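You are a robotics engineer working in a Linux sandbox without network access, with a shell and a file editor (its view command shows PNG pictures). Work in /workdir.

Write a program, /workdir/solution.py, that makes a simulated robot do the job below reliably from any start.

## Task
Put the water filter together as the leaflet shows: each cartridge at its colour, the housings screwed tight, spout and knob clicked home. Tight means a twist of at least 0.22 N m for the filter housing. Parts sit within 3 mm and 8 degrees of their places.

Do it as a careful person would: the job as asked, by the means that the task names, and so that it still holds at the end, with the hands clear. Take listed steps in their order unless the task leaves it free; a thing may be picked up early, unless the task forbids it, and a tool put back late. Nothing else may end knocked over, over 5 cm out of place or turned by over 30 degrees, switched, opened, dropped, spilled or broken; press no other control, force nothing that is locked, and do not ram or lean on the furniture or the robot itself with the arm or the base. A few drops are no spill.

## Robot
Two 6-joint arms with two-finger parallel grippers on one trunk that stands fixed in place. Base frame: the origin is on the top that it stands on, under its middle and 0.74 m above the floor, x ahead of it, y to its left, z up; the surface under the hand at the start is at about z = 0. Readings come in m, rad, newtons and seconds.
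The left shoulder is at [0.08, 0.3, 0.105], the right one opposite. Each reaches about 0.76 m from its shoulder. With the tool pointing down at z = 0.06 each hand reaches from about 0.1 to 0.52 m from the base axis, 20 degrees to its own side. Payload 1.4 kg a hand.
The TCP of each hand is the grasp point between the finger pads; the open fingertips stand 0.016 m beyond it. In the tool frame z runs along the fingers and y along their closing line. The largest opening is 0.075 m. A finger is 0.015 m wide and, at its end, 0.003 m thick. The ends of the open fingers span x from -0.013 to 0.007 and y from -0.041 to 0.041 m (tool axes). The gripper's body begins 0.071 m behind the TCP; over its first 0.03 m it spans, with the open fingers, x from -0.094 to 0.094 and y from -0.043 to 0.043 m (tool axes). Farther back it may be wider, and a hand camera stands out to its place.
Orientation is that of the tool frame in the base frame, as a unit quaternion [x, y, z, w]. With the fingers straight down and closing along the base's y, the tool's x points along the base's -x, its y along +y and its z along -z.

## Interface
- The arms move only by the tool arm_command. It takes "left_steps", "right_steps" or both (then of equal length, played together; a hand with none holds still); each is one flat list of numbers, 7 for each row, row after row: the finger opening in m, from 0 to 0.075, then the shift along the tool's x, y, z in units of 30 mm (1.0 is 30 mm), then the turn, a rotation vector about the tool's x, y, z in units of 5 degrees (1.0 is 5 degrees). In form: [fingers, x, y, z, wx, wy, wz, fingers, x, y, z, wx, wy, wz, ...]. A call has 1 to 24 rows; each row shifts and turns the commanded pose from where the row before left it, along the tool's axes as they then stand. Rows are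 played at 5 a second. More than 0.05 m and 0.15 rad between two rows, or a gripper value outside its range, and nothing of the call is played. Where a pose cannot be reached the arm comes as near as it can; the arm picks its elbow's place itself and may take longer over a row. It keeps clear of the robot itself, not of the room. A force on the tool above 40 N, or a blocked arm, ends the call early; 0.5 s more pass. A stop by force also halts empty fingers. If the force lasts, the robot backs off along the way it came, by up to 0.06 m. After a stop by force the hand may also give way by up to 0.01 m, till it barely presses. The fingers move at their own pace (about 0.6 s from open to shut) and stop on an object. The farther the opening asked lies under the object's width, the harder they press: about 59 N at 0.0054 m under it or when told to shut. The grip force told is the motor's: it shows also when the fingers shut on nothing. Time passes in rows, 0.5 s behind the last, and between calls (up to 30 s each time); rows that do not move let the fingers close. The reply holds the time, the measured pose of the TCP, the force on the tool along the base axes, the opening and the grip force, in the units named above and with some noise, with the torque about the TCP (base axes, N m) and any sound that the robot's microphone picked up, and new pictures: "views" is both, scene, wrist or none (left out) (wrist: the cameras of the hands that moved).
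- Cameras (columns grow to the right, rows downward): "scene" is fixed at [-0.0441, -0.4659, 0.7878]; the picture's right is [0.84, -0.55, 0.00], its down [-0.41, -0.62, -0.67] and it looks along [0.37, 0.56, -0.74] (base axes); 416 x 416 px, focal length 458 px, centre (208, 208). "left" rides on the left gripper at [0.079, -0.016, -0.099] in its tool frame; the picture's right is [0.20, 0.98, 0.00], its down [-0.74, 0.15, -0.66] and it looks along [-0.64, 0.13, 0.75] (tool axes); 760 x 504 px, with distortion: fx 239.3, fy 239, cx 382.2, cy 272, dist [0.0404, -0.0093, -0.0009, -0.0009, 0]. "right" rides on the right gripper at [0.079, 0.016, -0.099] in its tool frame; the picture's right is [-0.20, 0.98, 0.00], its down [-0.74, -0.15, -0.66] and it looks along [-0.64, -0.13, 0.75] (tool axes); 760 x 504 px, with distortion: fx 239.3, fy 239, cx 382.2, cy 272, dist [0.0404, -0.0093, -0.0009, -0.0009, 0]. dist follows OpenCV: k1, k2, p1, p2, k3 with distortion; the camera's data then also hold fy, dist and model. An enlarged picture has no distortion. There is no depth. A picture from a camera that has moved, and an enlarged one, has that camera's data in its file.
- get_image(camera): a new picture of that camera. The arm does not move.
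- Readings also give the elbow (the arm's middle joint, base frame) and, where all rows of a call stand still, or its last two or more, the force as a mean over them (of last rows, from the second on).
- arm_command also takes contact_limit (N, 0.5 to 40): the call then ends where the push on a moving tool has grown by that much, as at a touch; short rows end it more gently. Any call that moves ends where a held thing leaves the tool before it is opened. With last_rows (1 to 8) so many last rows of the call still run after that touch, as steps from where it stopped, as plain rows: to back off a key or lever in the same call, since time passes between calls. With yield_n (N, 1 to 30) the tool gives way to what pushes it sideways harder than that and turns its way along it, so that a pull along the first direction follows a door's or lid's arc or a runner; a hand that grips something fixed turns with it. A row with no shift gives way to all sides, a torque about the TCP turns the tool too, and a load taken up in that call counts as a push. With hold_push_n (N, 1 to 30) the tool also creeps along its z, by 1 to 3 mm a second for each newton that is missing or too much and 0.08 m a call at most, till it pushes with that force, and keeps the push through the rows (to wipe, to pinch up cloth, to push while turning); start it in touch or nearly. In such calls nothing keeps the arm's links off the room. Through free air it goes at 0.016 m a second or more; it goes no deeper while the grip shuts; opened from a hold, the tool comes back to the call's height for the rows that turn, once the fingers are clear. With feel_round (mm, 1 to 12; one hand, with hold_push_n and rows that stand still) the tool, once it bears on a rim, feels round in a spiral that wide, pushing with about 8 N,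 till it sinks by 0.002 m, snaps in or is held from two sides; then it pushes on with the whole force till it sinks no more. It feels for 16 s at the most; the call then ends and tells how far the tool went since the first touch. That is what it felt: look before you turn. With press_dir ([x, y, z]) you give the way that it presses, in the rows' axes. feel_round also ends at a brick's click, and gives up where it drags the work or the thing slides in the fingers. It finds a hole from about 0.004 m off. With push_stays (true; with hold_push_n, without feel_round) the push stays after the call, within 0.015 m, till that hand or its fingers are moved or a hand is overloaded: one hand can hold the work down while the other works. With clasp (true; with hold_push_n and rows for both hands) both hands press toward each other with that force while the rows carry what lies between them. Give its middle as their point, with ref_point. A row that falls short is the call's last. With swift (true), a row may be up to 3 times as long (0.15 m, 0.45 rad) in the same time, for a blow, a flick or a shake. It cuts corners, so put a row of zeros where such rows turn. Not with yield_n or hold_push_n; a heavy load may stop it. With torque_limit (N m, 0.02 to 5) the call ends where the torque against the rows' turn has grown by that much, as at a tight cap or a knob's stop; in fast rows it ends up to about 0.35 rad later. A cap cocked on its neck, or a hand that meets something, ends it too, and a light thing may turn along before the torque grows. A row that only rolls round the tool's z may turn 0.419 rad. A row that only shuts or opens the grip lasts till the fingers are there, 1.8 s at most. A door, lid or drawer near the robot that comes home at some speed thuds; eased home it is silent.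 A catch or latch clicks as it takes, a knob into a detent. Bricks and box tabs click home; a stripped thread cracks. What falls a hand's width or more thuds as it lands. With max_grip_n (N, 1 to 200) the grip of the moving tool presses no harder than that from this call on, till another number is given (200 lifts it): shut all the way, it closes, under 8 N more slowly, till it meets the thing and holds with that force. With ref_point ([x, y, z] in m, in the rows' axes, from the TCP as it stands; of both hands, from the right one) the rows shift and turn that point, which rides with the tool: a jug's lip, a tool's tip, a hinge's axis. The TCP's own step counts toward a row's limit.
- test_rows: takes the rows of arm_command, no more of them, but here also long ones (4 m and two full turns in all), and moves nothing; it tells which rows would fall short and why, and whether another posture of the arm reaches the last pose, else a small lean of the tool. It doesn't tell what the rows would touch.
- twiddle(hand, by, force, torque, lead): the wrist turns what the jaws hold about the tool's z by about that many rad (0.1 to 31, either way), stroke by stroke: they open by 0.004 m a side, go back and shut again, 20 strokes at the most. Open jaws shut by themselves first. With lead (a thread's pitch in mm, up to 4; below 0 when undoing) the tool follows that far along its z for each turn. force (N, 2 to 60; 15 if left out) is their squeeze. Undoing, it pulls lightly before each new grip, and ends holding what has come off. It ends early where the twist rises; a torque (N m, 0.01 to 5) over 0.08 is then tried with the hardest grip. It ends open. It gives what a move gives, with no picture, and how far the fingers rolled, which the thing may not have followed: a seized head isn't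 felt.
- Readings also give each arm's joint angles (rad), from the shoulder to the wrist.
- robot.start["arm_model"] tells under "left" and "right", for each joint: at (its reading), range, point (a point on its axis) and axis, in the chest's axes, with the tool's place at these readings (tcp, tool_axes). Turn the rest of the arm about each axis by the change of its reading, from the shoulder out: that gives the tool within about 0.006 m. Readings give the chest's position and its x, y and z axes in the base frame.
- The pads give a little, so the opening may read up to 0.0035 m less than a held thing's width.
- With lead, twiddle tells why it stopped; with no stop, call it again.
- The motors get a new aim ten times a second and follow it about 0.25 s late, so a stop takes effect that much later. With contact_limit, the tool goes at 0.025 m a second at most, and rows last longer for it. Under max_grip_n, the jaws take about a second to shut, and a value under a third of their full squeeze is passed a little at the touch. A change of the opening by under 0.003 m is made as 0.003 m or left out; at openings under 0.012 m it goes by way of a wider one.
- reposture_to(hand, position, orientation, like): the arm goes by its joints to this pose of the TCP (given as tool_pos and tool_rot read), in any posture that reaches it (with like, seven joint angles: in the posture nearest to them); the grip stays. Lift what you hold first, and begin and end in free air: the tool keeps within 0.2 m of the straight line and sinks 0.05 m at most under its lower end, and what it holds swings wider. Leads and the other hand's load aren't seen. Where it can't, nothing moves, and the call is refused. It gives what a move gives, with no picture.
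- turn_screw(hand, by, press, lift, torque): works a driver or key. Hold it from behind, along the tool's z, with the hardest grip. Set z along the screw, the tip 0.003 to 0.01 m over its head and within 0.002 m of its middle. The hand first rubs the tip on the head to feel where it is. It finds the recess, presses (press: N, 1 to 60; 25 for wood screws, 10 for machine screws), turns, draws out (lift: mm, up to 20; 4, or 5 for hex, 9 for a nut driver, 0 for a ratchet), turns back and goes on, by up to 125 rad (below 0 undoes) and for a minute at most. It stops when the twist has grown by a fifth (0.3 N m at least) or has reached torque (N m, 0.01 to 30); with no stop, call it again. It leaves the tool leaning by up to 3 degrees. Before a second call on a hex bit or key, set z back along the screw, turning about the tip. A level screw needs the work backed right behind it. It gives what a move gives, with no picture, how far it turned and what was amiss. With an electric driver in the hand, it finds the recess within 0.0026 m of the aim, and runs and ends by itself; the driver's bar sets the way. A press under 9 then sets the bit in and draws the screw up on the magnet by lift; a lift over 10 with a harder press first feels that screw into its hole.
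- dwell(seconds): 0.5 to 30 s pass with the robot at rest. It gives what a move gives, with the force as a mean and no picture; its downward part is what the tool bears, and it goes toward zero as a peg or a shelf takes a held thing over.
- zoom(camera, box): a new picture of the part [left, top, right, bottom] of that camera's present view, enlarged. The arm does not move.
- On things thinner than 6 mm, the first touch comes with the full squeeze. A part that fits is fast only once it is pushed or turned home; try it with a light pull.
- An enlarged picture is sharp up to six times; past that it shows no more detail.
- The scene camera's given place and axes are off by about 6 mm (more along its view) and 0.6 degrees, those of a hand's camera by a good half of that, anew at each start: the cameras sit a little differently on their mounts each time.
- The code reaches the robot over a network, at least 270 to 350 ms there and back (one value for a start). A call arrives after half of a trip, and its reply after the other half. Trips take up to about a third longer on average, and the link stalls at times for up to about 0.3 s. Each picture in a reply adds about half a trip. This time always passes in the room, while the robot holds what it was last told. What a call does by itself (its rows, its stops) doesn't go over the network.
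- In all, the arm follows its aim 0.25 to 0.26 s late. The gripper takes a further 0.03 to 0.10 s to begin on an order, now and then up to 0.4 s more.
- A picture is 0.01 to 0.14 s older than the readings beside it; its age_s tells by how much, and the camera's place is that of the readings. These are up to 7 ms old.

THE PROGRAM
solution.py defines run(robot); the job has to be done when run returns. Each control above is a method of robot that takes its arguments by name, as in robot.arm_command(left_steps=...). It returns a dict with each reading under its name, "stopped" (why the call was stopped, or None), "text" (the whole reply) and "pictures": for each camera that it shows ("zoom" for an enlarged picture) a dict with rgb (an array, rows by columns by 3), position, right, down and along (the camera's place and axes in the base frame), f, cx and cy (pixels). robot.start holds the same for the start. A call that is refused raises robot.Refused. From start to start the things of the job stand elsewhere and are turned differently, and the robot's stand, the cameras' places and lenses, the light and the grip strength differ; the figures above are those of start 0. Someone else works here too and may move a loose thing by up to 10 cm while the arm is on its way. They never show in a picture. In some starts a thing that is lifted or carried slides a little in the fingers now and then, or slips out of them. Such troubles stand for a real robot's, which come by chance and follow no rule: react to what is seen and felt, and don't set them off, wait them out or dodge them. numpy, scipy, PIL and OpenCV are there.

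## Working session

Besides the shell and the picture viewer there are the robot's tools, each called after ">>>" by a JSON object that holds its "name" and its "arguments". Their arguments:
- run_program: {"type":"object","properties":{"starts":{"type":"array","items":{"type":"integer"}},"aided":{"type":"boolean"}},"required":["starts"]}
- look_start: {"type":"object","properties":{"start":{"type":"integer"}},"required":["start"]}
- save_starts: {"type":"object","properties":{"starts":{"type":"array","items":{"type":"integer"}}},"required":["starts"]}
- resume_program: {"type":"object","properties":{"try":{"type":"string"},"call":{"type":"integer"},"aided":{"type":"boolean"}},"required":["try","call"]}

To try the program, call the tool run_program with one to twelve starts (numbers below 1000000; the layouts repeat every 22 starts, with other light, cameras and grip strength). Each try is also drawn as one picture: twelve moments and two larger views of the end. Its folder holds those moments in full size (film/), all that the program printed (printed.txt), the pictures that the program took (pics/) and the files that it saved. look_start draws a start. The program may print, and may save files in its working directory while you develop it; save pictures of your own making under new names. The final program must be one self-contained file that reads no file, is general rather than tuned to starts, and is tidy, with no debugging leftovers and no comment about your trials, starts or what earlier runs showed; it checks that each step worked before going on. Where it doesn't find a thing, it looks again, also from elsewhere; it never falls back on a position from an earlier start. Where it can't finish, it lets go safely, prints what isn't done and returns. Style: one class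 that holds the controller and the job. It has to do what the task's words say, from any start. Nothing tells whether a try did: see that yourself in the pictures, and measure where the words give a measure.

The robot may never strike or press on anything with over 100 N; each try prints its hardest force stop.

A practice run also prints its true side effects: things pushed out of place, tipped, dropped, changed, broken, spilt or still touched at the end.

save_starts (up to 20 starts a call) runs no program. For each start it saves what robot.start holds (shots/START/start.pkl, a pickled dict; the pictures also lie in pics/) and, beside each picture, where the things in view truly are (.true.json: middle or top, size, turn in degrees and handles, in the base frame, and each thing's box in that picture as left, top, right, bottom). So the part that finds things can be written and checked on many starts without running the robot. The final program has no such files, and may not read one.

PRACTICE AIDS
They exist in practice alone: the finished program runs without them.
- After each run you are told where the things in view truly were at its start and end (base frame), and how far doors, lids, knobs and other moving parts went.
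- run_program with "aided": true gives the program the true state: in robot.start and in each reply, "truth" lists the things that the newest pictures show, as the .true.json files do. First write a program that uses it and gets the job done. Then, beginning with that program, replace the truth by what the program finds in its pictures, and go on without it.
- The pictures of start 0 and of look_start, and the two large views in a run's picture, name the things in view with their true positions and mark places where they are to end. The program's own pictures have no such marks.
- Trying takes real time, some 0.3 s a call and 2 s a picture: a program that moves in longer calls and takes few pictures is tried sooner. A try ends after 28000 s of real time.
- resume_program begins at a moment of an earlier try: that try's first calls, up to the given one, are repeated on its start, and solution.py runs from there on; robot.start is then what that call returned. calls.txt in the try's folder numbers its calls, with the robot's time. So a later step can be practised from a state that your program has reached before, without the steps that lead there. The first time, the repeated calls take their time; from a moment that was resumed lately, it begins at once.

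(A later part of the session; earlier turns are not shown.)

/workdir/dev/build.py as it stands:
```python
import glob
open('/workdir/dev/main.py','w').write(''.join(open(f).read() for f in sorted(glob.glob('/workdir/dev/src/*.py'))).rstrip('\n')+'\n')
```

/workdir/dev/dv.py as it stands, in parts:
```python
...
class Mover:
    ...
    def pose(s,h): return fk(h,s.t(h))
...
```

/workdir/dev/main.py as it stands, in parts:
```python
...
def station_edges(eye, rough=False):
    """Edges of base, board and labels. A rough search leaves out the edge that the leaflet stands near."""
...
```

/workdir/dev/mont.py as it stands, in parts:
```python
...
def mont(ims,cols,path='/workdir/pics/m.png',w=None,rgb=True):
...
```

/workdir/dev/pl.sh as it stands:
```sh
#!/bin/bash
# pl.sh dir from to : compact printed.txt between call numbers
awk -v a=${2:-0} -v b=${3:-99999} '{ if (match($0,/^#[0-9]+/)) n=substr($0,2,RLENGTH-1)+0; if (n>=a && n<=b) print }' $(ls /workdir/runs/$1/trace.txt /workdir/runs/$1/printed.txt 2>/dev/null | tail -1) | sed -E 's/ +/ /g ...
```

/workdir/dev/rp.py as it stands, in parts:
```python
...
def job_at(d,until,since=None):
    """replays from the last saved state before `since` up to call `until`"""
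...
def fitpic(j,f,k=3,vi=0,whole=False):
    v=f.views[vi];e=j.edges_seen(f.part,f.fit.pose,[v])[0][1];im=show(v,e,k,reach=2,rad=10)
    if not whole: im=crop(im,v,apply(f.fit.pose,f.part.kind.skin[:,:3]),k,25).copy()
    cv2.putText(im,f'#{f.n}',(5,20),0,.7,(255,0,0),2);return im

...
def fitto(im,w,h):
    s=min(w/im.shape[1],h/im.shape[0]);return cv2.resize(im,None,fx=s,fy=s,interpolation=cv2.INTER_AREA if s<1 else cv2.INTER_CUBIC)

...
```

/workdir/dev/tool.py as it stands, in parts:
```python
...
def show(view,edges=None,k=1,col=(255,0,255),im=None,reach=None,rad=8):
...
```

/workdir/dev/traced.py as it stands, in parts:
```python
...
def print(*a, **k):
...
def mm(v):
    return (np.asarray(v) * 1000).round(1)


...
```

View /workdir/runs/050_start57/film.png

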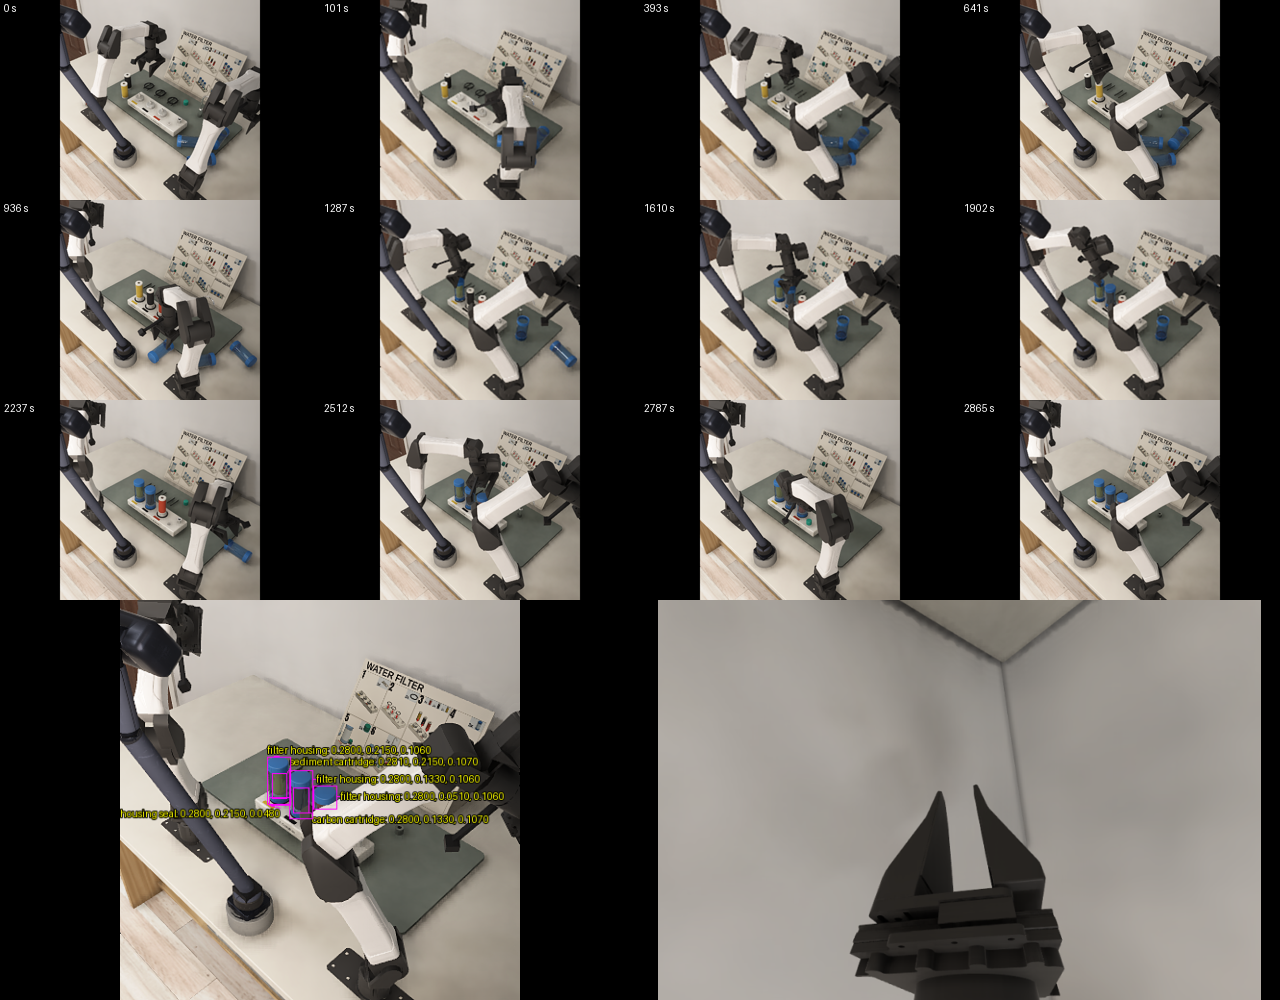

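```bash
cd /workdir/dev; N=400 ./pl.sh 050_start57 1075 1200
```

```text
#1078 2657s look r 98 0.97 
 chrome spout n1 80 0.78 0.97/0.60 [149.7 -159.6 11.6] ax [7. -73. 997.] moved [-0.2 -0.3 -1. ] yaw -90.1/-90.0 ERR [0.2 -0.3 1.2] tilt 4.2/4
#1084 2670s shut 7.8 57.7
#1086 2672s look r 101 0.97 
 inspect H0 [54, 45, 38] 0.79 of 70 [148.7 -160.9 39.3] ax [17. -63. 998.] moved [0.4 0.1 0.6] yaw -90.0/-91.0 ERR [2.1 0.2 1.3] tilt 3.8/4
 #1087 stopped in row 1 (right hand): the held thing left the tool; the commanded pose is now the measured one
#1088 2679s LOST chrome spout [147.9 -159.9 39.7] ax [17. -62. 998.]
Setback: the spout slipped out of the fingers.
#1088 2679s === recover
#1089 2680s === step 10 chrome spout try 3
#1090 2680s TRUTH filter spout [161. -192. 18.] 93 -149.0
#1092 2684s look r 114 0.8 
 chrome spout n2 82 0.80 0.69/0.69 [147.1 -109.8 17.8] ax [511. -859. -21.] moved [0.7 0.9 -0.8] yaw -149.3/-149.0 ERR [1.6 -0.5 -2.1] tilt 91.2/93
 chrome spout n1 38 0.32 0.03/0.60 UNSOUND [151.6 -161.2 9.4] ax [-63. -10. 998.] moved [1.2 -0.8 -0.6] yaw -172.8/-149.0 ERR [-43.1 26.3 68.4] tilt 3.7/93
 chrome spout n2 70 0.29 -0.03/1.20 UNSOUND [21.5 -136.7 47.8] ax [44. -14. 999.] moved [0.2 0.3 1.8] yaw -3.5/-149.0 ERR [-107.1 52.5 107.4] tilt 2.6/93
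#1095 2697s look r 29 0.78 
 chrome spout n3 142 0.63 1.57/1.66 [148.3 -110.9 19.3] ax [469. -882. -34.] moved [1.7 -1.9 -0.3] yaw -152.2/-149.0 ERR [-1.2 -2.1 -4. ] tilt 92.0/93
 chrome spout n2 52 0.30 0.01/1.20 UNSOUND [150.3 -160.4 8.8] ax [-52. -31. 998.] moved [0.8 -1.5 -1.2] yaw -171.1/-149.0 ERR [-43.4 24.7 68. ] tilt 3.5/93
 chrome spout n2 70 0.29 -0.03/1.20 UNSOUND [21.5 -136.7 47.8] ax [44. -14. 999.] moved [0.2 0.3 1.8] yaw -3.5/-149.0 ERR [-107.1 52.5 107.4] tilt 2.6/93
#1095 2697s take chrome spout [148.3 -110.9 19.3] ax [469. -882. -34.] right AWKWARDAWKWARD tilt 60 at [-0. -9. 91.4]
#1097 2713s look r 38 0.75 
 chrome spout n1 53 0.57 0.59/0.62 [151.4 -112.6 26.6] ax [481. -869. -117.] moved [4. -0.7 1. ] yaw -151.6/-149.0 ERR [3. -3. -3.] tilt 96.7/93
#1110 2734s shut 7.8 57.8
Setback: TEST DROP blind.
#1111 2736s === recover
Setback: TEST DROP blind.
#1111 2736s PUT ASIDE chrome spout
Setback: no room to lay the spout down.
#1111 2736s === recover
#1112 2736s look r 33 0.72 
 inspect H1 [12, 14, 11] 0.72 of 61 [150.6 -112.4 48.4] ax [512. -854. -90.] moved [0.1 1.5 -1.4] yaw -149.5/-150.0 ERR [3.2 -3.5 -3.3] tilt 95.1/93
#1115 2754s look r 31 0.89 
 inspect H2 [25, 32, 33] 0.79 of 61 [21.7 -135.1 99.9] ax [-44. -5. 999.] moved [-1. 0.1 -0.4] yaw -86.2/-96.0 ERR [3.2 0.6 3.8] tilt 2.5/2
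#1121 2766s lower 20.0 [19.3 -137.9 67.7] ax [4. -1. 1000.]
#1122 2766s look r 47 1.0 
 inspect H0 [34, 29, 26] 0.74 of 61 [18.2 -138.1 67.5] ax [13. 4. 1000.] moved [-0.1 -0.1 0.1] yaw -90.1/-100.0 ERR [3.1 1.1 3.6] tilt 0.8/1
#1127 2776s lower 18.0 [19. -137.9 65.6] ax [1. 2. 1000.]
#1129 2779s press 2.5 [19.2 -138.7 49.9] ax [4. 6. 1000.] [-1.1, 0.2, 4.6] 
#1133 2785s look r 54 1.0 
 chrome spout n1 73 0.74 0.89/0.60 [19.6 -138.8 48.1] ax [62. -9. 998.] moved [4.4 -1.5 -0.1] yaw -89.7/-99.0 ERR [9.7 -1.5 0.7] tilt 3.6/0
#1133 2785s === step 10 chrome spout try 6
#1137 2796s look r 148 0.96 
#1139 2802s look r 193 0.99 
 chrome spout n2 116 0.65 1.41/1.20 [20.2 -137.9 46.7] ax [-10. -0. 1000.] moved [-4.9 1.5 -1.2] yaw -93.1/-99.0 ERR [2.8 0.1 -0.3] tilt 0.6/0
#1139 2802s take chrome spout [20.2 -137.9 46.7] ax [-10. -0. 1000.] left tilt 40 at [-5.5 -3.2 94.1]
#1143 2819s look l 34 0.87 
 chrome spout n1 62 0.67 0.75/0.60 [19.6 -138.8 47.5] ax [23. -40. 999.] moved [1.9 -3.9 0.7] yaw -93.3/-99.0 ERR [4.7 -3.9 -0.7] tilt 2.7/0
#1152 2837s shut 7.8 58.2
#1158 2844s lower 1.5 [21. -138.8 48.4] ax [-4. 7. 1000.]
#1159 2847s press 12 [19.8 -134.5 42.1] ax [1. -20. 1000.] [-0.6, -0.7, 12.8] 
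 #1160 heard: snap
#1160 2848s press 16 [19.4 -132.5 38.7] ax [0. -20. 1000.] [2.0, -1.5, 19.0] CLICK
#1161 2850s press 19 [18.4 -131.7 34.3] ax [2. -29. 1000.] [2.0, -1.7, 23.2] CLICK
#1165 2857s look l 35 0.83 
 chrome spout n1 65 0.68 0.75/0.60 [19.2 -138.2 47.2] ax [18. -18. 1000.] moved [0.6 -1.6 1.2] yaw -81.0/-72.0 ERR [-2.8 -2.3 0.6] tilt 1.5/0
#1165 2857s === step 10 chrome spout try 7
The filter is put together.
#1167 2865s end; cpu 450
```

```bash
cd /workdir/dev; N=400 ./pl.sh 050_start39 1085 1200 | tail -42
```

```text
#1090 2672s lower 18.0 [19.9 -136.8 65.9] ax [1. 2. 1000.]
#1092 2675s press 2.5 [19.1 -138.5 48.3] ax [2. 8. 1000.] [1.6, 1.6, 4.2] 
#1096 2681s look r 166 0.93 
 chrome spout n1 71 0.68 0.77/0.60 [20.8 -138.3 47.8] ax [6. 22. 1000.] moved [1.3 1.3 -0.3] yaw -118.7/-119.0 ERR [2.4 2. 1.4] tilt 1.3/0
#1096 2681s === step 10 chrome spout try 4
#1099 2690s look r 111 0.89 
#1102 2699s look r 116 0.96 
 chrome spout n2 164 0.79 1.97/1.20 [20.1 -136.3 46.8] ax [-6. -13. 1000.] moved [-1.7 -0.6 -0.9] yaw -119.4/-119.0 ERR [0.4 1.4 -0.6] tilt 0.8/0
#1102 2699s take chrome spout [20.1 -136.3 46.8] ax [-6. -13. 1000.] right tilt 20 at [-0.3 0. 102.2]
#1104 2711s look r 182 0.93 
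 chrome spout n1 75 0.72 0.84/0.60 [20.6 -136.6 46.6] ax [6. -4. 1000.] moved [1.5 0.3 -0.2] yaw -119.5/-119.0 ERR [1.8 1.8 -0.4] tilt 0.4/0
#1110 2724s shut 7.6 56.9
#1116 2733s lower 0.6 [20. -136.8 46.7] ax [-2. -1. 1000.]
#1117 2735s press 12 [19.4 -137.7 43.8] ax [-1. 6. 1000.] [0.0, 1.1, 13.0] 
#1118 2736s press 16 [19.2 -137.7 42.9] ax [-4. 3. 1000.] [-0.2, 0.8, 18.3] 
 #1119 heard: snap
#1119 2738s press 19 [18.5 -138.6 40.9] ax [-1. 6. 1000.] [0.4, 1.3, 21.3] CLICK
#1120 2739s press 22 [18. -139.2 39.4] ax [2. 9. 1000.] [0.2, 1.6, 25.0] CLICK
#1124 2746s look r 131 0.94 
 chrome spout n1 77 0.75 0.90/0.60 [19.2 -137.6 48.3] ax [8. -10. 1000.] moved [-0.2 -0.4 2.3] yaw -90.3/-90.0 ERR [0.6 0.6 2. ] tilt 0.7/0
#1127 2756s look r 83 0.88 
 chrome spout n1 67 0.68 0.77/0.60 [19.3 -138.1 42.8] ax [16. 1. 1000.] moved [0.5 -0. -3.2] yaw -89.4/-90.0 ERR [1.8 1. -3.2] tilt 0.9/0
#1129 2763s look r 91 0.9 
 chrome spout n1 62 0.53 0.47/0.60 [19.4 -137.9 41.8] ax [-34. 28. 999.] moved [-3.3 2.2 -4.2] yaw -90.9/-90.0 ERR [-2.8 3.3 -3.4] tilt 2.5/0
#1129 2763s === step 10 chrome spout try 5
The filter is put together.
#1132 2773s end; cpu 418
```

```bash
cd /workdir/dev; N=400 ./pl.sh 050_start39 600 860 | grep -v "stroke\|twist" | cut -c1-160
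```

```text
#600 1513s shut 53.2 28.3
#609 1526s look l 171 0.93 
 blue housing n1 74 0.91 0.68/0.94 [0.3 38.2 47.9] ax [4. 1. 1000.] moved [0.5 0.3 -1.6] ERR [1.5 0.3 -2.1] tilt 0.3/0
#609 1526s TEST DROP unscrew
#609 1526s === step 7 blue housing try 6
#610 1526s screw left tilt 12 x 120
#612 1529s look l 180 0.95 
#679 1710s look l 175 0.92 
 blue housing n1 71 0.88 0.68/0.94 [0.4 38. 57.2] ax [4. 0. 1000.] moved [0.6 0.1 -1.8] ERR [0.6 0.1 -1.8] tilt 0.2/0
#679 1710s === step 7 blue housing try 7
#683 1722s look l 47 0.98 
 blue housing n1 77 0.92 1.00/1.00 [-22. -400.2 35.1] ax [378. 926. 5.] moved [-0.5 -2.5 -1.4] ERR [-0.9 -0.3 -1.6] tilt 89.7/90
#683 1722s take blue housing [-22. -400.2 36.8] ax [378. 926. 0.] left tilt -45 at [-2.1 0. 56.7]
#685 1731s look l 16 1.0 
 blue housing n1 61 0.92 0.60/1.00 [-22.6 -401.3 35.6] ax [380. 925. -0.] moved [-0.4 -1.1 -1.2] ERR [-1.3 -1.5 -1.4] tilt 90.0/90
#691 1743s shut 52.4 37.2
#693 1745s look l 14 1.0 UNS
 inspect H0 [29, 21, 16] 0.91 of 23 [-23.2 -398.9 56.2] ax [382. 924. 11.] moved [0.5 0.5 0.1] ERR [-0.8 -1.1 -0.1] tilt 89.3/89
#698 1769s look l 19 0.68 
 inspect H0 [31, 23, 17] 0.96 of 23 [-50.1 411.1 49.8] ax [-6. 15. 1000.] moved [0. 0. 0.2] ERR [-1.4 -0. -1.2] tilt 0.9/1
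#698 1769s set down at [-48. 414. 0.] [0. 0. 1.]
#704 1780s lower 8.0 [-49.7 410.9 5.9] ax [-1. 15. 1000.]
#706 1783s press 2.5 [-47.1 412.3 -1.2] ax [-10. 10. 1000.] [0.2, 0.3, 4.9] 
#709 1789s === step 7 blue housing try 8
#710 1789s take blue housing [-48. 414. 0.] ax [0. 0. 1000.] left tilt 30 at [-0. 0.1 77.2]
#713 1799s look l 18 0.95 
 blue housing n1 78 0.93 0.87/1.00 [-44.7 412.3 -1.2] ax [-1. 0. 1000.] moved [3.2 -1.7 -1.2] ERR [1.2 0.3 -1.2] tilt 0.0/0
#719 1811s shut 53.2 33.9
#721 1813s look l 17 0.94 
 inspect H0 [66, 59, 56] 0.95 of 60 [-46.2 410.1 25.7] ax [8. 10. 1000.] moved [-0.7 -0.2 0.2] ERR [0.3 0.7 -1.3] tilt 0.8/0
#724 1826s look l 99 0.94 
 inspect H0 [68, 60, 54] 0.90 of 60 [1.9 37.4 192.9] ax [-6. -2. 1000.] moved [-0.1 -0. -0.1] ERR [1.5 -1.7 -2.1] tilt 0.4/1
#725 1832s lower 99.0 [-0.3 39.2 170. ] ax [-38. 21. 999.]
Setback: the housing met something on its way down.
#725 1832s === recover
#727 1833s look l 104 0.95 
 inspect H0 [59, 51, 45] 0.83 of 60 [-1.2 37.8 169.7] ax [-3. 4. 1000.] moved [0.1 0.1 0. ] ERR [1.7 -1.9 -1.3] tilt 0.3/1
#730 1854s look l 52 0.93 
 inspect H0 [71, 63, 58] 0.98 of 60 [-132.1 -194.9 52. ] ax [-5. -19. 1000.] moved [-0. -0.2 -0.1] ERR [0.6 -2. -1. ] tilt 1.1/1
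#730 1854s set down at [-132. -198. 0.] [0. 0. 1.]
#736 1866s lower 8.0 [-132.7 -198.5 7.4] ax [-3. 0. 1000.]
#738 1869s press 2.5 [-133.2 -194.2 -1.2] ax [3. -14. 1000.] [0.6, -1.2, 5.0] 
#743 1880s TRUTH filter housing [-133. -194. 56.] 0 169.0
#743 1880s look l 135 0.95 
 red cartridge n1 39 0.65 0.00/0.00 [-0.5 -43.4 61. ] ax [2. 3. 1000.] moved [-0.4 0.8 -0.5] ERR [0.6 -0.2 -1. ] tilt 0.2/0
#743 1880s === step 7 blue housing try 10
#746 1886s look l 56 0.89 
 blue housing n1 76 0.93 0.87/1.00 [-133.9 -194.8 -1.7] ax [4. 3. 1000.] moved [-1.7 3.4 -1.7] ERR [-0.7 -0.6 -1.7] tilt 0.3/0
#746 1886s take blue housing [-133.7 -194.6 -0. ] ax [-0. 0. 1000.] left tilt 45 at [-0.2 0.7 102.1]
#748 1893s look l 61 0.9 
 blue housing n1 82 0.95 1.00/1.00 [-132.9 -194.9 -0.9] ax [-0. 2. 1000.] moved [0.7 -0.2 -0.9] ERR [0. -0.8 -0.9] tilt 0.1/0
#753 1903s shut 53.2 38.6
#755 1905s look l 40 0.82 
 inspect H0 [79, 72, 65] 0.94 of 69 [-132.7 -192.4 25.8] ax [-2. -9. 1000.] moved [0.3 -0.4 0.5] ERR [-0.8 -1. -0.2] tilt 0.5/1
#758 1917s look l 38 0.9 
 inspect H0 [61, 54, 49] 0.83 of 69 [-3.5 37. 191.7] ax [7. 4. 1000.] moved [0.1 0.1 -0.1] ERR [0.9 -0.8 -1.3] tilt 0.5/0
#759 1922s lower 99.0 [3. 39.4 170.2] ax [-36. 23. 999.]
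Setback: the housing met something on its way down.
#759 1922s === recover
#761 1923s look l 43 0.98 
 inspect H0 [64, 57, 52] 0.87 of 69 [-1.2 38.9 170.9] ax [14. -2. 1000.] moved [-2.4 0.1 0.6] ERR [0.6 -0.2 -1.1] tilt 0.8/1
#764 1945s look l 40 0.93 
 inspect H0 [82, 75, 69] 0.96 of 69 [-132.1 -194. 51.7] ax [-3. -16. 1000.] moved [-0.1 0.1 0.1] ERR [-0.3 0.1 -0.3] tilt 0.9/2
#764 1945s set down at [-132. -198. 0.] [0. 0. 1.]
#768 1955s lower 8.0 [-131.2 -198.1 7.9] ax [4. -2. 1000.]
#770 1958s press 2.5 [-132.6 -196.4 -0.1] ax [2. -11. 1000.] [-0.1, 0.7, 3.9] 
#776 1972s look l 143 0.95 
 red cartridge n1 54 0.84 0.00/0.00 [-0. -43.8 64.8] ax [-17. 13. 1000.] moved [-0.8 0.8 3.3] ERR [0.2 -0.2 2.8] tilt 1.2/0
#778 1979s look l 133 0.95 
 red cartridge n1 79 0.91 1.00/1.00 [0.1 -43.8 60.7] ax [-0. 0. 1000.] moved [0.1 0.2 -0.8] ERR [1.1 -0.8 -1.3] tilt 0.0/0
#778 1979s === step 7 blue housing try 12
#779 1979s take blue housing [0.4 38. 57.2] ax [4. 0. 1000.] right tilt 45 at [-0.2 -0.7 58.1]
#784 1998s look r 98 0.85 
 blue housing n1 50 0.81 0.27/0.53 [0.5 39. 58. ] ax [-4. 2. 1000.] moved [-0.4 1. 0.8] ERR [0.3 0.1 -1. ] tilt 0.3/0
#793 2013s shut 52.4 33.3
#795 2018s look r 69 0.88 
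 inspect H0 [46, 39, 38] 0.96 of 47 [-0.1 34.4 166.1] ax [19. 10. 1000.] moved [-0.2 -1.4 0.9] ERR [1. -0.1 -0.9] tilt 1.2/2
#797 2022s look r 71 0.91 
 inspect H0 [52, 45, 41] 0.96 of 46 [1.6 34.8 164.8] ax [10. 1. 1000.] moved [0. -0.5 0.1] ERR [0.2 -1.2 -0.2] tilt 0.6/1
#803 2032s lower 99.0 [-0.4 36.4 153.4] ax [8. 10. 1000.]
#804 2032s look r 67 0.86 
 inspect H0 [47, 39, 33] 0.89 of 47 [-1.1 36.6 153. ] ax [4. 9. 1000.] moved [-0.2 -0.2 0.1] ERR [0.2 -1.9 -0. ] tilt 0.6/2
#810 2044s lower 80.0 [-0.5 36.9 135.5] ax [2. 10. 1000.]
#811 2044s look r 74 0.85 
 inspect H0 [59, 51, 45] 0.98 of 47 [0.4 36.4 135.8] ax [-4. 8. 1000.] moved [-0.2 -0.2 0.1] ERR [0.2 -2.2 -0.2] tilt 0.5/2
#817 2056s lower 8.0 [0.4 37.8 64.9] ax [1. 2. 1000.]
#818 2056s look r 88 0.94 
 inspect H0 [46, 38, 32] 0.97 of 38 [0.1 38. 65. ] ax [-6. -0. 1000.] moved [-0. -0.1 0. ] ERR [-0.3 -3. 1. ] tilt 0.3/2
#822 2064s lower 5.0 [0. 38. 63.7] ax [2. -1. 1000.]
#824 2067s press 2.5 [-0.9 35.3 58.4] ax [6. 15. 1000.] [0.4, 1.5, 5.8] 
#828 2073s look r 99 0.9 
 blue housing n1 46 0.69 0.24/0.50 [0.2 38.4 58.5] ax [-6. -4. 1000.] moved [-0.2 0.2 -0.6] ERR [-0.2 0.2 -0.6] tilt 0.4/0
#828 2073s === step 7 blue housing try 13
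#829 2073s screw left tilt 12 x 120
#833 2089s look l 169 0.94 
```

```bash
cd /workdir/dev; N=400 ./pl.sh 050_start47 990 1050 | cut -c1-160
```

```text
#995 2520s look l 153 0.85 
 blue housing n1 78 0.94 0.60/1.00 [0.4 -43.5 48.2] ax [2. 2. 1000.] moved [0.5 0.6 -1.3] ERR [0.5 0.6 -1.8] tilt 0.1/0
#995 2520s === step 8 blue housing try 3
#996 2520s === step 9 teal knob try 1
#997 2520s take teal knob [170.4 -118.8 10. ] ax [0. -0. 1000.] right tilt -15 at [-2.6 1.5 20.5]
#1001 2539s look r 50 0.7 
 teal knob n1 30 0.73 1.00/1.00 [168.4 -118.7 10. ] ax [1. -3. 1000.] moved [-2. 0.1 0. ] ERR [-3.5 1.3 0. ] tilt 0.2/0
#1009 2553s shut 24.5 43.4
#1011 2555s look r 40 0.62 
Setback: cannot make out how the knob sits in the fingers.
#1011 2555s === recover
#1012 2555s look r 43 0.66 
Setback: cannot make out how the knob sits in the fingers.
#1012 2555s PUT ASIDE teal knob
#1018 2586s LOST teal knob [-131.3 -39.1 5.7] ax [-69. -256. 964.]
#1018 2586s === step 9 teal knob try 3
#1021 2592s look r 189 0.92 
#1024 2601s look r 111 0.81 
#1024 2601s take teal knob [-130.9 -44.4 0. ] ax [0. 0. 1000.] right tilt 0 at [0.3 1. 21. ]
#1026 2608s look r 81 0.81 
#1029 2615s shut 24.7 41.2
#1031 2617s look r 65 0.82 
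 inspect H0 [28, 20, 14] 1.00 of 19 [-131.1 -43. 29.4] ax [2. -5. 1000.] moved [0.4 0.8 1.3] ERR [0.9 -0.1 1.4] tilt 0.3/0
#1034 2631s look r 56 0.68 
 inspect H0 [28, 20, 14] 1.00 of 19 [-24.8 -117. 97.9] ax [-1. 4. 1000.] moved [0.1 -0. 0. ] ERR [-0.8 1. -0.1] tilt 0.2/0
#1035 2635s lower 15.0 [-25.7 -114.3 64.5] ax [2. 4. 1000.]
#1036 2635s look r 47 0.71 
 inspect H0 [24, 16, 10] 1.00 of 19 [-25.2 -114.7 64.1] ax [-1. 6. 1000.] moved [0.1 0.2 0.1] ERR [-0.2 0.4 0.1] tilt 0.4/0
#1037 2638s lower 13.0 [-25.9 -114.1 61.6] ax [-1. -1. 1000.]
#1037 2638s TEST KNOB ERROR 0.005
#1038 2640s lower 13.0 [-25.6 -114.5 61.6] ax [1. 0. 1000.]
#1040 2643s press 2.5 [-25.5 -116.5 52.5] ax [-1. 6. 1000.] [0.0, -0.3, 0.7] 
#1041 2644s press 7 [-25.9 -117.1 45.3] ax [5. 23. 1000.] [1.6, 2.3, 8.2] 
 #1042 heard: snap
#1042 2646s press 12 [-25.5 -117.2 43.6] ax [-0. 19. 1000.] [2.6, -0.1, 15.5] CLICK
#1043 2648s press 16 [-26. -117.1 43. ] ax [-5. 15. 1000.] [0.5, -1.5, 17.5] CLICK
#1047 2654s look r 60 0.68 
 teal knob n1 37 0.90 1.00/1.00 [-26.6 -114.2 47.8] ax [2. 2. 1000.] moved [-0.6 -0.2 -1.2] ERR [0.4 -0.2 -1.2] tilt 0.2/0
#1047 2654s === step 9 teal knob try 4
#1048 2654s === step 10 chrome spout try 1
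#1049 2654s take chrome spout [150.1 -159.2 12.1] ax [6. -73. 997.] right tilt 40 at [0.5 -0. 112.2]
 no route (0.02, 0.5)
 no route (0.02, 0.1)
```

```bash
cd /workdir/dev; cat rp.py; cat raw.py
```

```text
"""replay of a logged try"""
import sys,glob,re
sys.path.insert(0,'/workdir/dev')
exec(open('/workdir/dev/build.py').read())
open('/workdir/dev/traced.py','w').write(open('/workdir/dev/main.py').read()+open('/workdir/dev/dbg.txt').read())
from traced import *
import traced,tool
from tool import show,plate,side,mont
class Stop(Exception): pass
def readlog(d):
    out={}
    with open(f'/workdir/runs/{d}/log.pkl','rb') as f:
        while True:
            try: n,name,k,r=pickle.load(f)
            except (EOFError,pickle.UnpicklingError): return out
            out[n]=(name,k,r)
def decoded(r): return {**r,'pictures':{c:{**p,'rgb':cv2.imdecode(p['rgb'],1)} for c,p in r.get('pictures',{}).items()}}
class Again:
    class Refused(Exception): pass
    def __init__(s,log,n,until): s.log,s.n,s.until,s.truth=log,n,until,[];s.start=s.last=decoded(log[min(log)][2])
    def __getattr__(s,name):
        def call(**k):
            if s.n>=s.until or s.n+1 not in s.log: raise Stop
            s.n+=1;nm,k0,r=s.log[s.n]
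            if nm!=name: print('DIVERGED at',s.n,nm,name);raise Stop
            if 'refused' in r: raise s.Refused(r['refused'])
            r=decoded(r);s.last=r if 'time' in r else s.last
            if r['pictures']: s.truth=r.get('truth',[])
            return r
        return call
class Keep(Traced):
    keep_states=False
    def look(s,arm):
        v=super().look(arm);v.n=s.robot.n;v.arm=arm;s.views[s.robot.n]=v;return v
    def look_scene(s):
        v=super().look_scene();v.n=s.robot.n;s.views[s.robot.n]=v;return v
    def measure(s,part,views,*a,**k):
        old=part.pose;f=super().measure(part,views,*a,**k);s.fits.append(Record(n=s.robot.n,part=part,old=old,views=views,args=a,fit=f,hiding=s.hiding(part)));return f
def job_at(d,until,since=None):
    """replays from the last saved state before `since` up to call `until`"""
    log=readlog(d);ns=sorted(int(re.findall(r'state(\d+)',f)[0]) for f in glob.glob(f'/workdir/runs/{d}/state*.pkl'))
    ns=[n for n in ns if n<=(until-1 if since is None else since)];n=ns[-1] if ns else 0
    j=Keep(Again(log,n,until));j.views={};j.fits=[]
    if ns:
        j.load(f'/workdir/runs/{d}/state{n}.pkl');j.reply=[decoded(log[k][2]) for k in range(n,min(log)-1,-1) if log[k][0]!='get_image' and 'refused' not in log[k][2]][0]
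        next(st for st in j.steps if st.part is None).tries-=1
    try: j.run()
    except Stop: pass
    return j
def pe(part,v,pose=None):
    pose=part.pose if pose is None else pose
    return moved(pose,part_edges(part,apply(inverse(pose),v.pose[None,:3,3])[0]))
def crop(im,v,pts,k,pad=40):
    p=(project(v,pts)+.5)*k;lo=np.maximum(p.min(0)-pad*k,0).astype(int);hi=(p.max(0)+pad*k).astype(int);return im[lo[1]:hi[1],lo[0]:hi[0]]
def fitpic(j,f,k=3,vi=0,whole=False):
    v=f.views[vi];e=j.edges_seen(f.part,f.fit.pose,[v])[0][1];im=show(v,e,k,reach=2,rad=10)
    if not whole: im=crop(im,v,apply(f.fit.pose,f.part.kind.skin[:,:3]),k,25).copy()
    cv2.putText(im,f'#{f.n}',(5,20),0,.7,(255,0,0),2);return im

def loadfits(kind=None,pat='*'):
    out=[x for f in sorted(glob.glob(f'/workdir/dev/fits/{pat}.pkl')) for x in pickle.load(open(f,'rb')) if kind in(None,x.kind)]
    for x in out: x.view.image=x.view.image.astype(np.float32);x.kind=KINDS[x.kind]
    return out
def xpic(x,pose=None,k=3,edges=True):
    pose=x.pose if pose is None else pose;v=x.view;e=pe(x,v,pose);e=e[in_sight(v,e[:,:3],x.hiding)]
    im=crop(show(v,e if edges else None,k,reach=2,rad=12),v,apply(pose,x.kind.skin[:,:3]),k,15).copy();cv2.putText(im,f'{x.d[4:]} {x.n}',(5,20),0,.7,(255,0,0),2);return im
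def fitto(im,w,h):
    s=min(w/im.shape[1],h/im.shape[0]);return cv2.resize(im,None,fx=s,fy=s,interpolation=cv2.INTER_AREA if s<1 else cv2.INTER_CUBIC)

def loadmeta(kind=None,pat='*',held=None,where='/workdir/dev/fits/{}.meta'):
    for f in sorted(glob.glob(where.format(pat))):
        with open(f,'rb') as h:
            while True:
                try: x=pickle.load(h)
                except (EOFError,pickle.UnpicklingError): break
                if kind in(None,x.kind) and held in(None,x.held):
                    x.kind=KINDS[x.kind];v=x.view;v.image=cv2.GaussianBlur(cv2.imdecode(v.png,1).astype(np.float32),(0,0),.6);v.free=cv2.imdecode(v.free,0)
                    if not hasattr(x,'d'): x.d=f.split('/')[-2]
                    yield x

def metas(d,kind=None,held=None):
    """fits of a run, with their pictures"""
    log=None
    with open(f'/workdir/runs/{d}/fits.meta','rb') as h:
        while True:
            try: x=pickle.load(h)
            except (EOFError,pickle.UnpicklingError): return
            if kind in(None,x.kind) and held in(None,x.held):
                log=log or readlog(d)
                x.kind=KINDS[x.kind];x.d=d
                for v in x.views:
                    pic=list(decoded(log[v.n][2])['pictures'].values())[0]
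                    v.image=new_view(pic).image;v.free=cv2.imdecode(v.free,0);v.colours=colour_map(v)
                x.view=x.views[-1]
                yield x
"""raw.py dir:n ... : raw pictures"""
from rp import *
ims=[];logs={}
for x in sys.argv[1:]:
    d,n=x.split(':');logs.setdefault(d,None);logs[d]=logs[d] or readlog(d);n=int(n)
    while not logs[d][n][2]['pictures']: n-=1
    r=decoded(logs[d][n][2]);im=list(r['pictures'].values())[0]['rgb'].copy();cv2.putText(im,f'{d}:{n}',(5,20),0,.7,(255,0,0),2);ims.append(im)
mont(ims,2)
```

```bash
cd /workdir/dev; cat > a.py <<'E'
from rp import *
j=job_at('050_start47',1012,1000)
for f in j.fits: print(f.n,f.fit.good,round(f.fit.share,2),round(f.fit.support),mm(f.fit.pose[:3,3]),f.fit.pose[:3,2])
ims=[fitto(fitpic(j,f,4),380,380) for f in j.fits[:5]]
v=j.views[1011]
ims.append(fitto(show(v,station_edges(v.pose[:3,3]),2,reach=2,rad=6),900,600))
mont(ims,3)
E
python a.py | tail -12
```

```text
#1012 2555s   look r 43 0.66 
Setback: cannot make out how the knob sits in the fingers.
#1012 2555s PUT ASIDE teal knob
1001 30 0.73 30 [ 168.4 -118.7   10. ] [ 0.001  -0.0034  1.    ]
1011 11 0.52 6 [ 170.1 -118.8   35.9] [ 0.0037 -0.0008  1.    ]
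1011 11 0.52 -2 [ 170.1 -118.9   36. ] [0.0021 0.0004 1.    ]
1011 13 0.59 -5 [ 168.  -117.7   33.3] [ 0.0503 -0.0222  0.9985]
1011 14 0.67 -12 [ 162.3 -114.3   33.4] [ 0.359  -0.2012  0.9114]
1012 11 0.52 6 [ 170.  -118.8   36.1] [ 0.0037 -0.0025  1.    ]
1012 11 0.52 -2 [ 170.  -118.8   36.2] [ 0.0022 -0.0014  1.    ]
1012 11 0.52 -8 [ 170.2 -119.    36.2] [-0.0147  0.0092  0.9999]
1012 14 0.67 -12 [ 162.3 -114.3   33.7] [ 0.3597 -0.2034  0.9106]
```

View /workdir/pics/m.png

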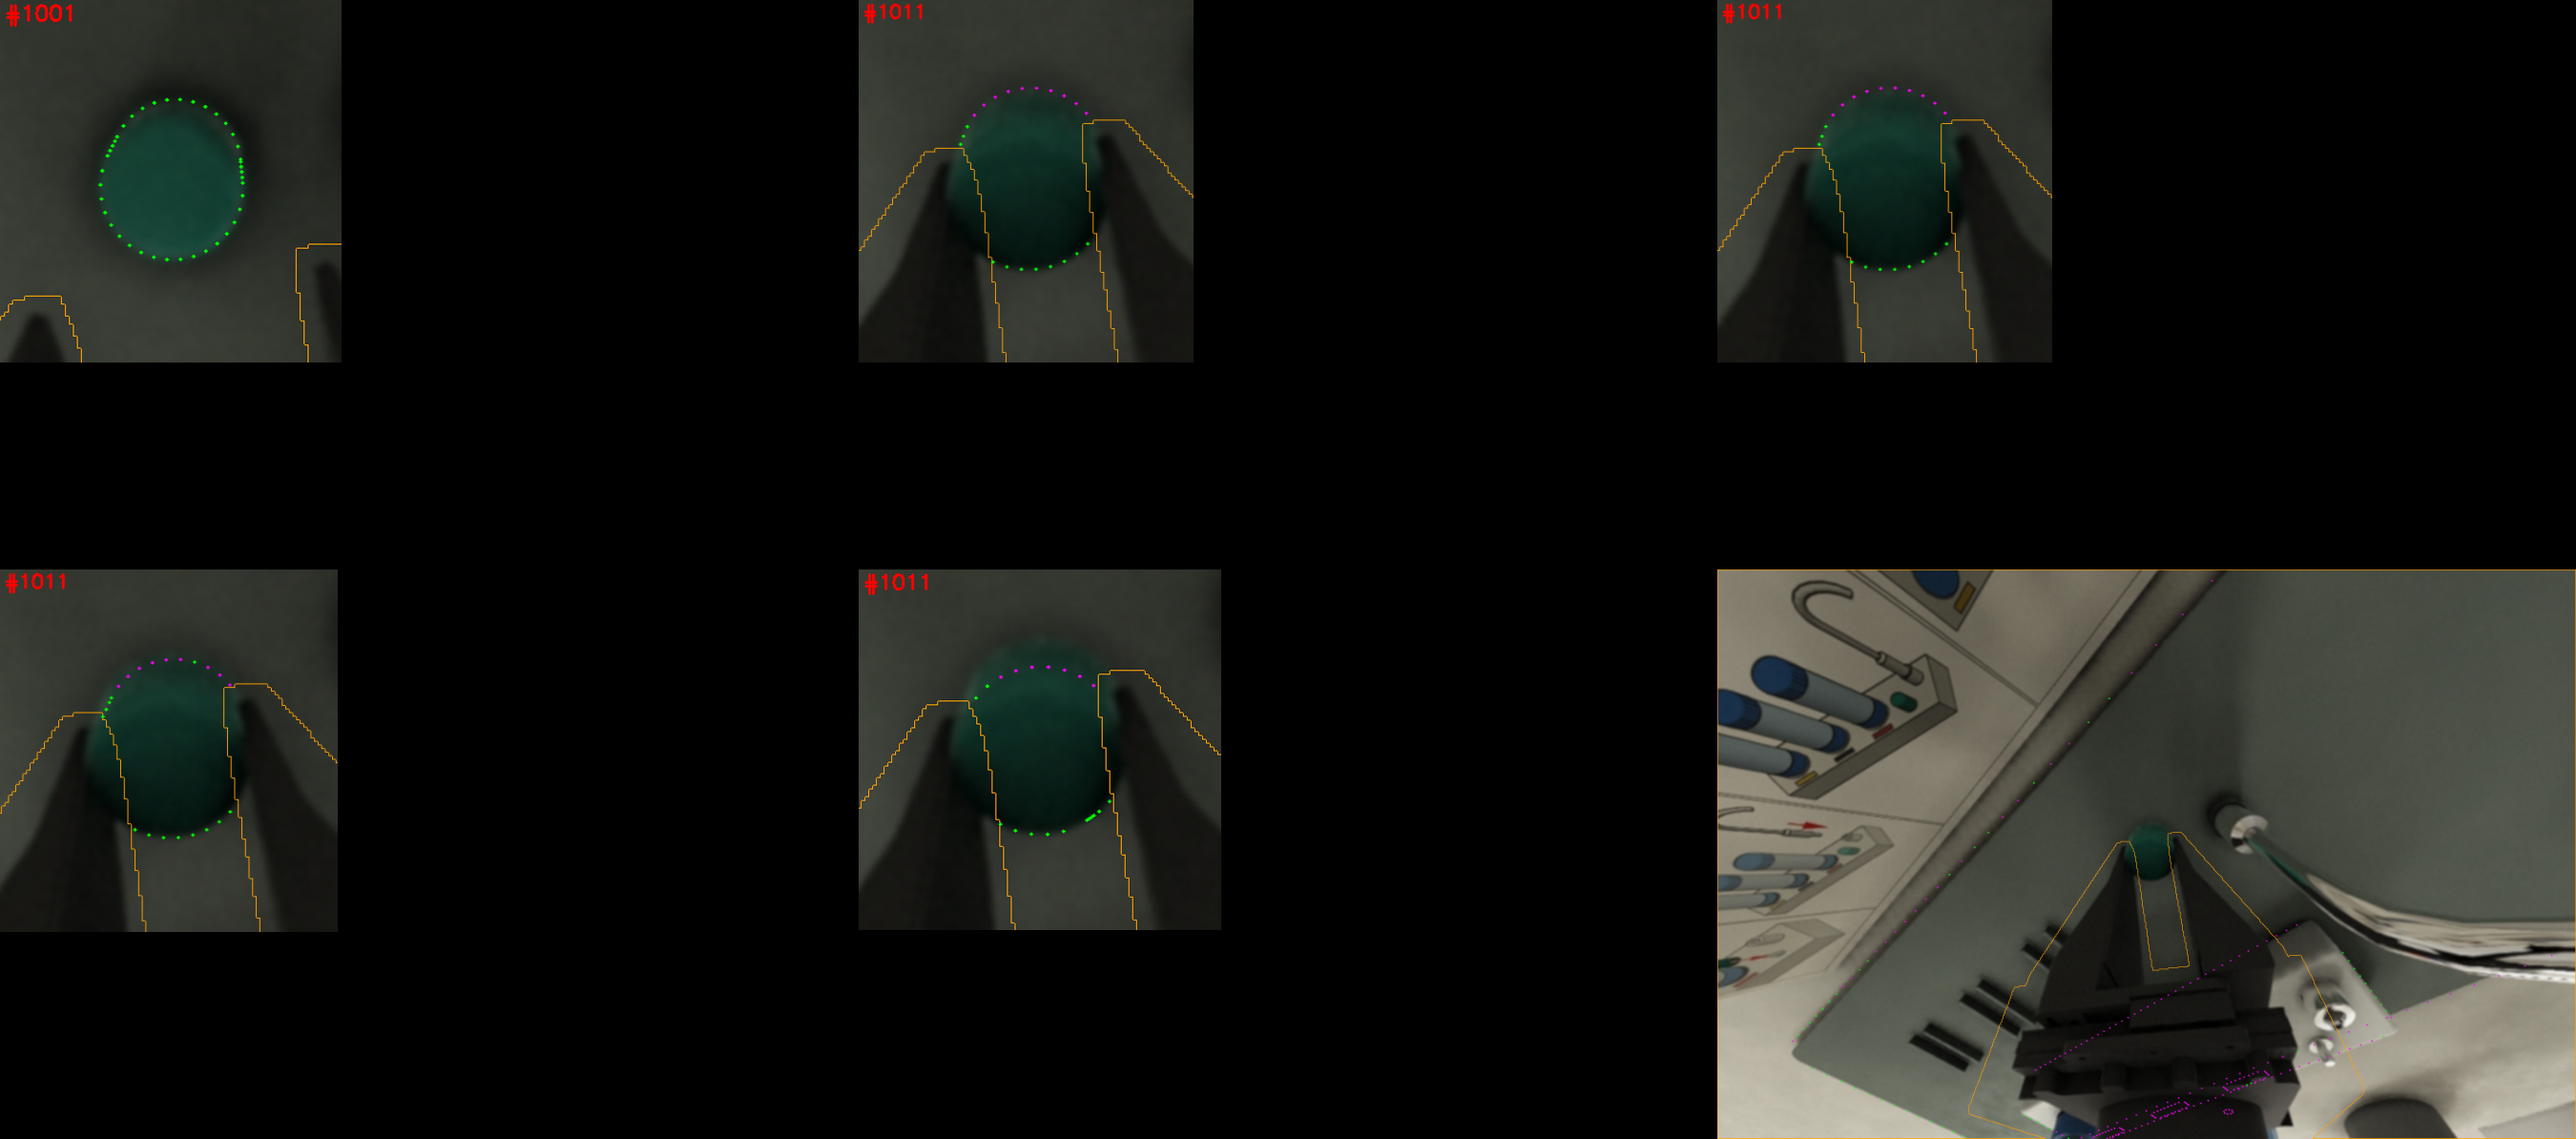

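```bash
cd /workdir/runs; for d in 04[3-9]_* 050_*; do f=$d/trace.txt; [ -f $f ] || f=$d/printed.txt; grep -E "measure chrome spout n2 .* \[ ?[12][0-9]\.[0-9]* +-13" $f | grep -v UNSOUND | sed -E 's/ +/ /g; s/\[ /[/g; s/.*good//; s/ax .*yaw/yaw/' | sed "s/^/$d /"; grep -E "measure chrome spout n1 " $f | tail -1 | sed -E 's/ +/ /g; s/\[ /[/g; s/.*good//; s/ax .*yaw/yaw/' | sed "s/^/      end /"; done
```

```text
      end  84 share 0.81 score 1.02/0.60 [20.2 -137.8 47.5] yaw -90.2/-90.0 ERR [0.8 1.2 1.5] tilt 0.5/0
      end  64 share 0.79 score 0.98/0.60 [19.6 -138.8 41.5] yaw -90.4/-91.0 ERR [-0.3 0.3 -4.1] tilt 0.8/0
      end  94 share 0.79 score 0.98/0.60 [21.1 -138. 43.5] yaw -92.1/-91.0 ERR [2.2 -1.3 -3. ] tilt 1.8/0
      end  69 share 0.79 score 0.99/0.60 [19. -138.2 46.7] yaw -88.2/-89.0 ERR [0.2 -2. 0. ] tilt 1.3/0
      end  88 share 0.81 score 1.03/0.60 [20.1 -137.5 47.3] yaw -90.6/-90.0 ERR [0.9 0.4 0.9] tilt 0.8/0
      end  82 share 0.82 score 1.04/0.60 [19.5 -137.8 47.7] yaw -89.6/-90.0 ERR [0.9 -0.3 1.5] tilt 0.4/0
      end  63 share 0.81 score 1.02/0.60 [19.9 -138.1 46. ] yaw -85.2/-90.0 ERR [2.9 -2.4 -0.9] tilt 1.8/0
      end  68 share 0.82 score 1.04/0.60 [20.1 -138. 45.3] yaw -86.1/-89.0 ERR [1.3 -2.8 -1.8] tilt 2.0/0
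      end  86 share 0.83 score 1.05/0.60 [19.8 -137.6 47.9] yaw -89.9/-90.0 ERR [0.2 -0.3 1.6] tilt 0.6/0
      end  58 share 0.72 score 0.83/0.60 [19.7 -138.1 46.3] yaw -86.9/-91.0 ERR [1.5 -1.9 -0.4] tilt 1.4/0
      end  87 share 0.84 score 1.07/0.60 [20.3 -137.8 47.5] yaw -90.9/-91.0 ERR [0.3 1.4 1.6] tilt 0.3/0
      end  62 share 0.53 score 0.47/0.60 [19.4 -137.9 41.8] yaw -90.9/-90.0 ERR [-2.8 3.3 -3.4] tilt 2.5/0
      end  84 share 0.80 score 1.00/0.60 [19.8 -137.7 47.2] yaw -89.6/-90.0 ERR [0.1 0. 1.2] tilt 0.2/0
      end  64 share 0.76 score 0.92/0.60 [19.2 -138.1 46. ] yaw -83.2/-90.0 ERR [2.2 -2.4 -0.9] tilt 1.8/0
      end  65 share 0.68 score 0.75/0.60 [19.2 -138.2 47.2] yaw -81.0/-72.0 ERR [-2.8 -2.3 0.6] tilt 1.5/0
```

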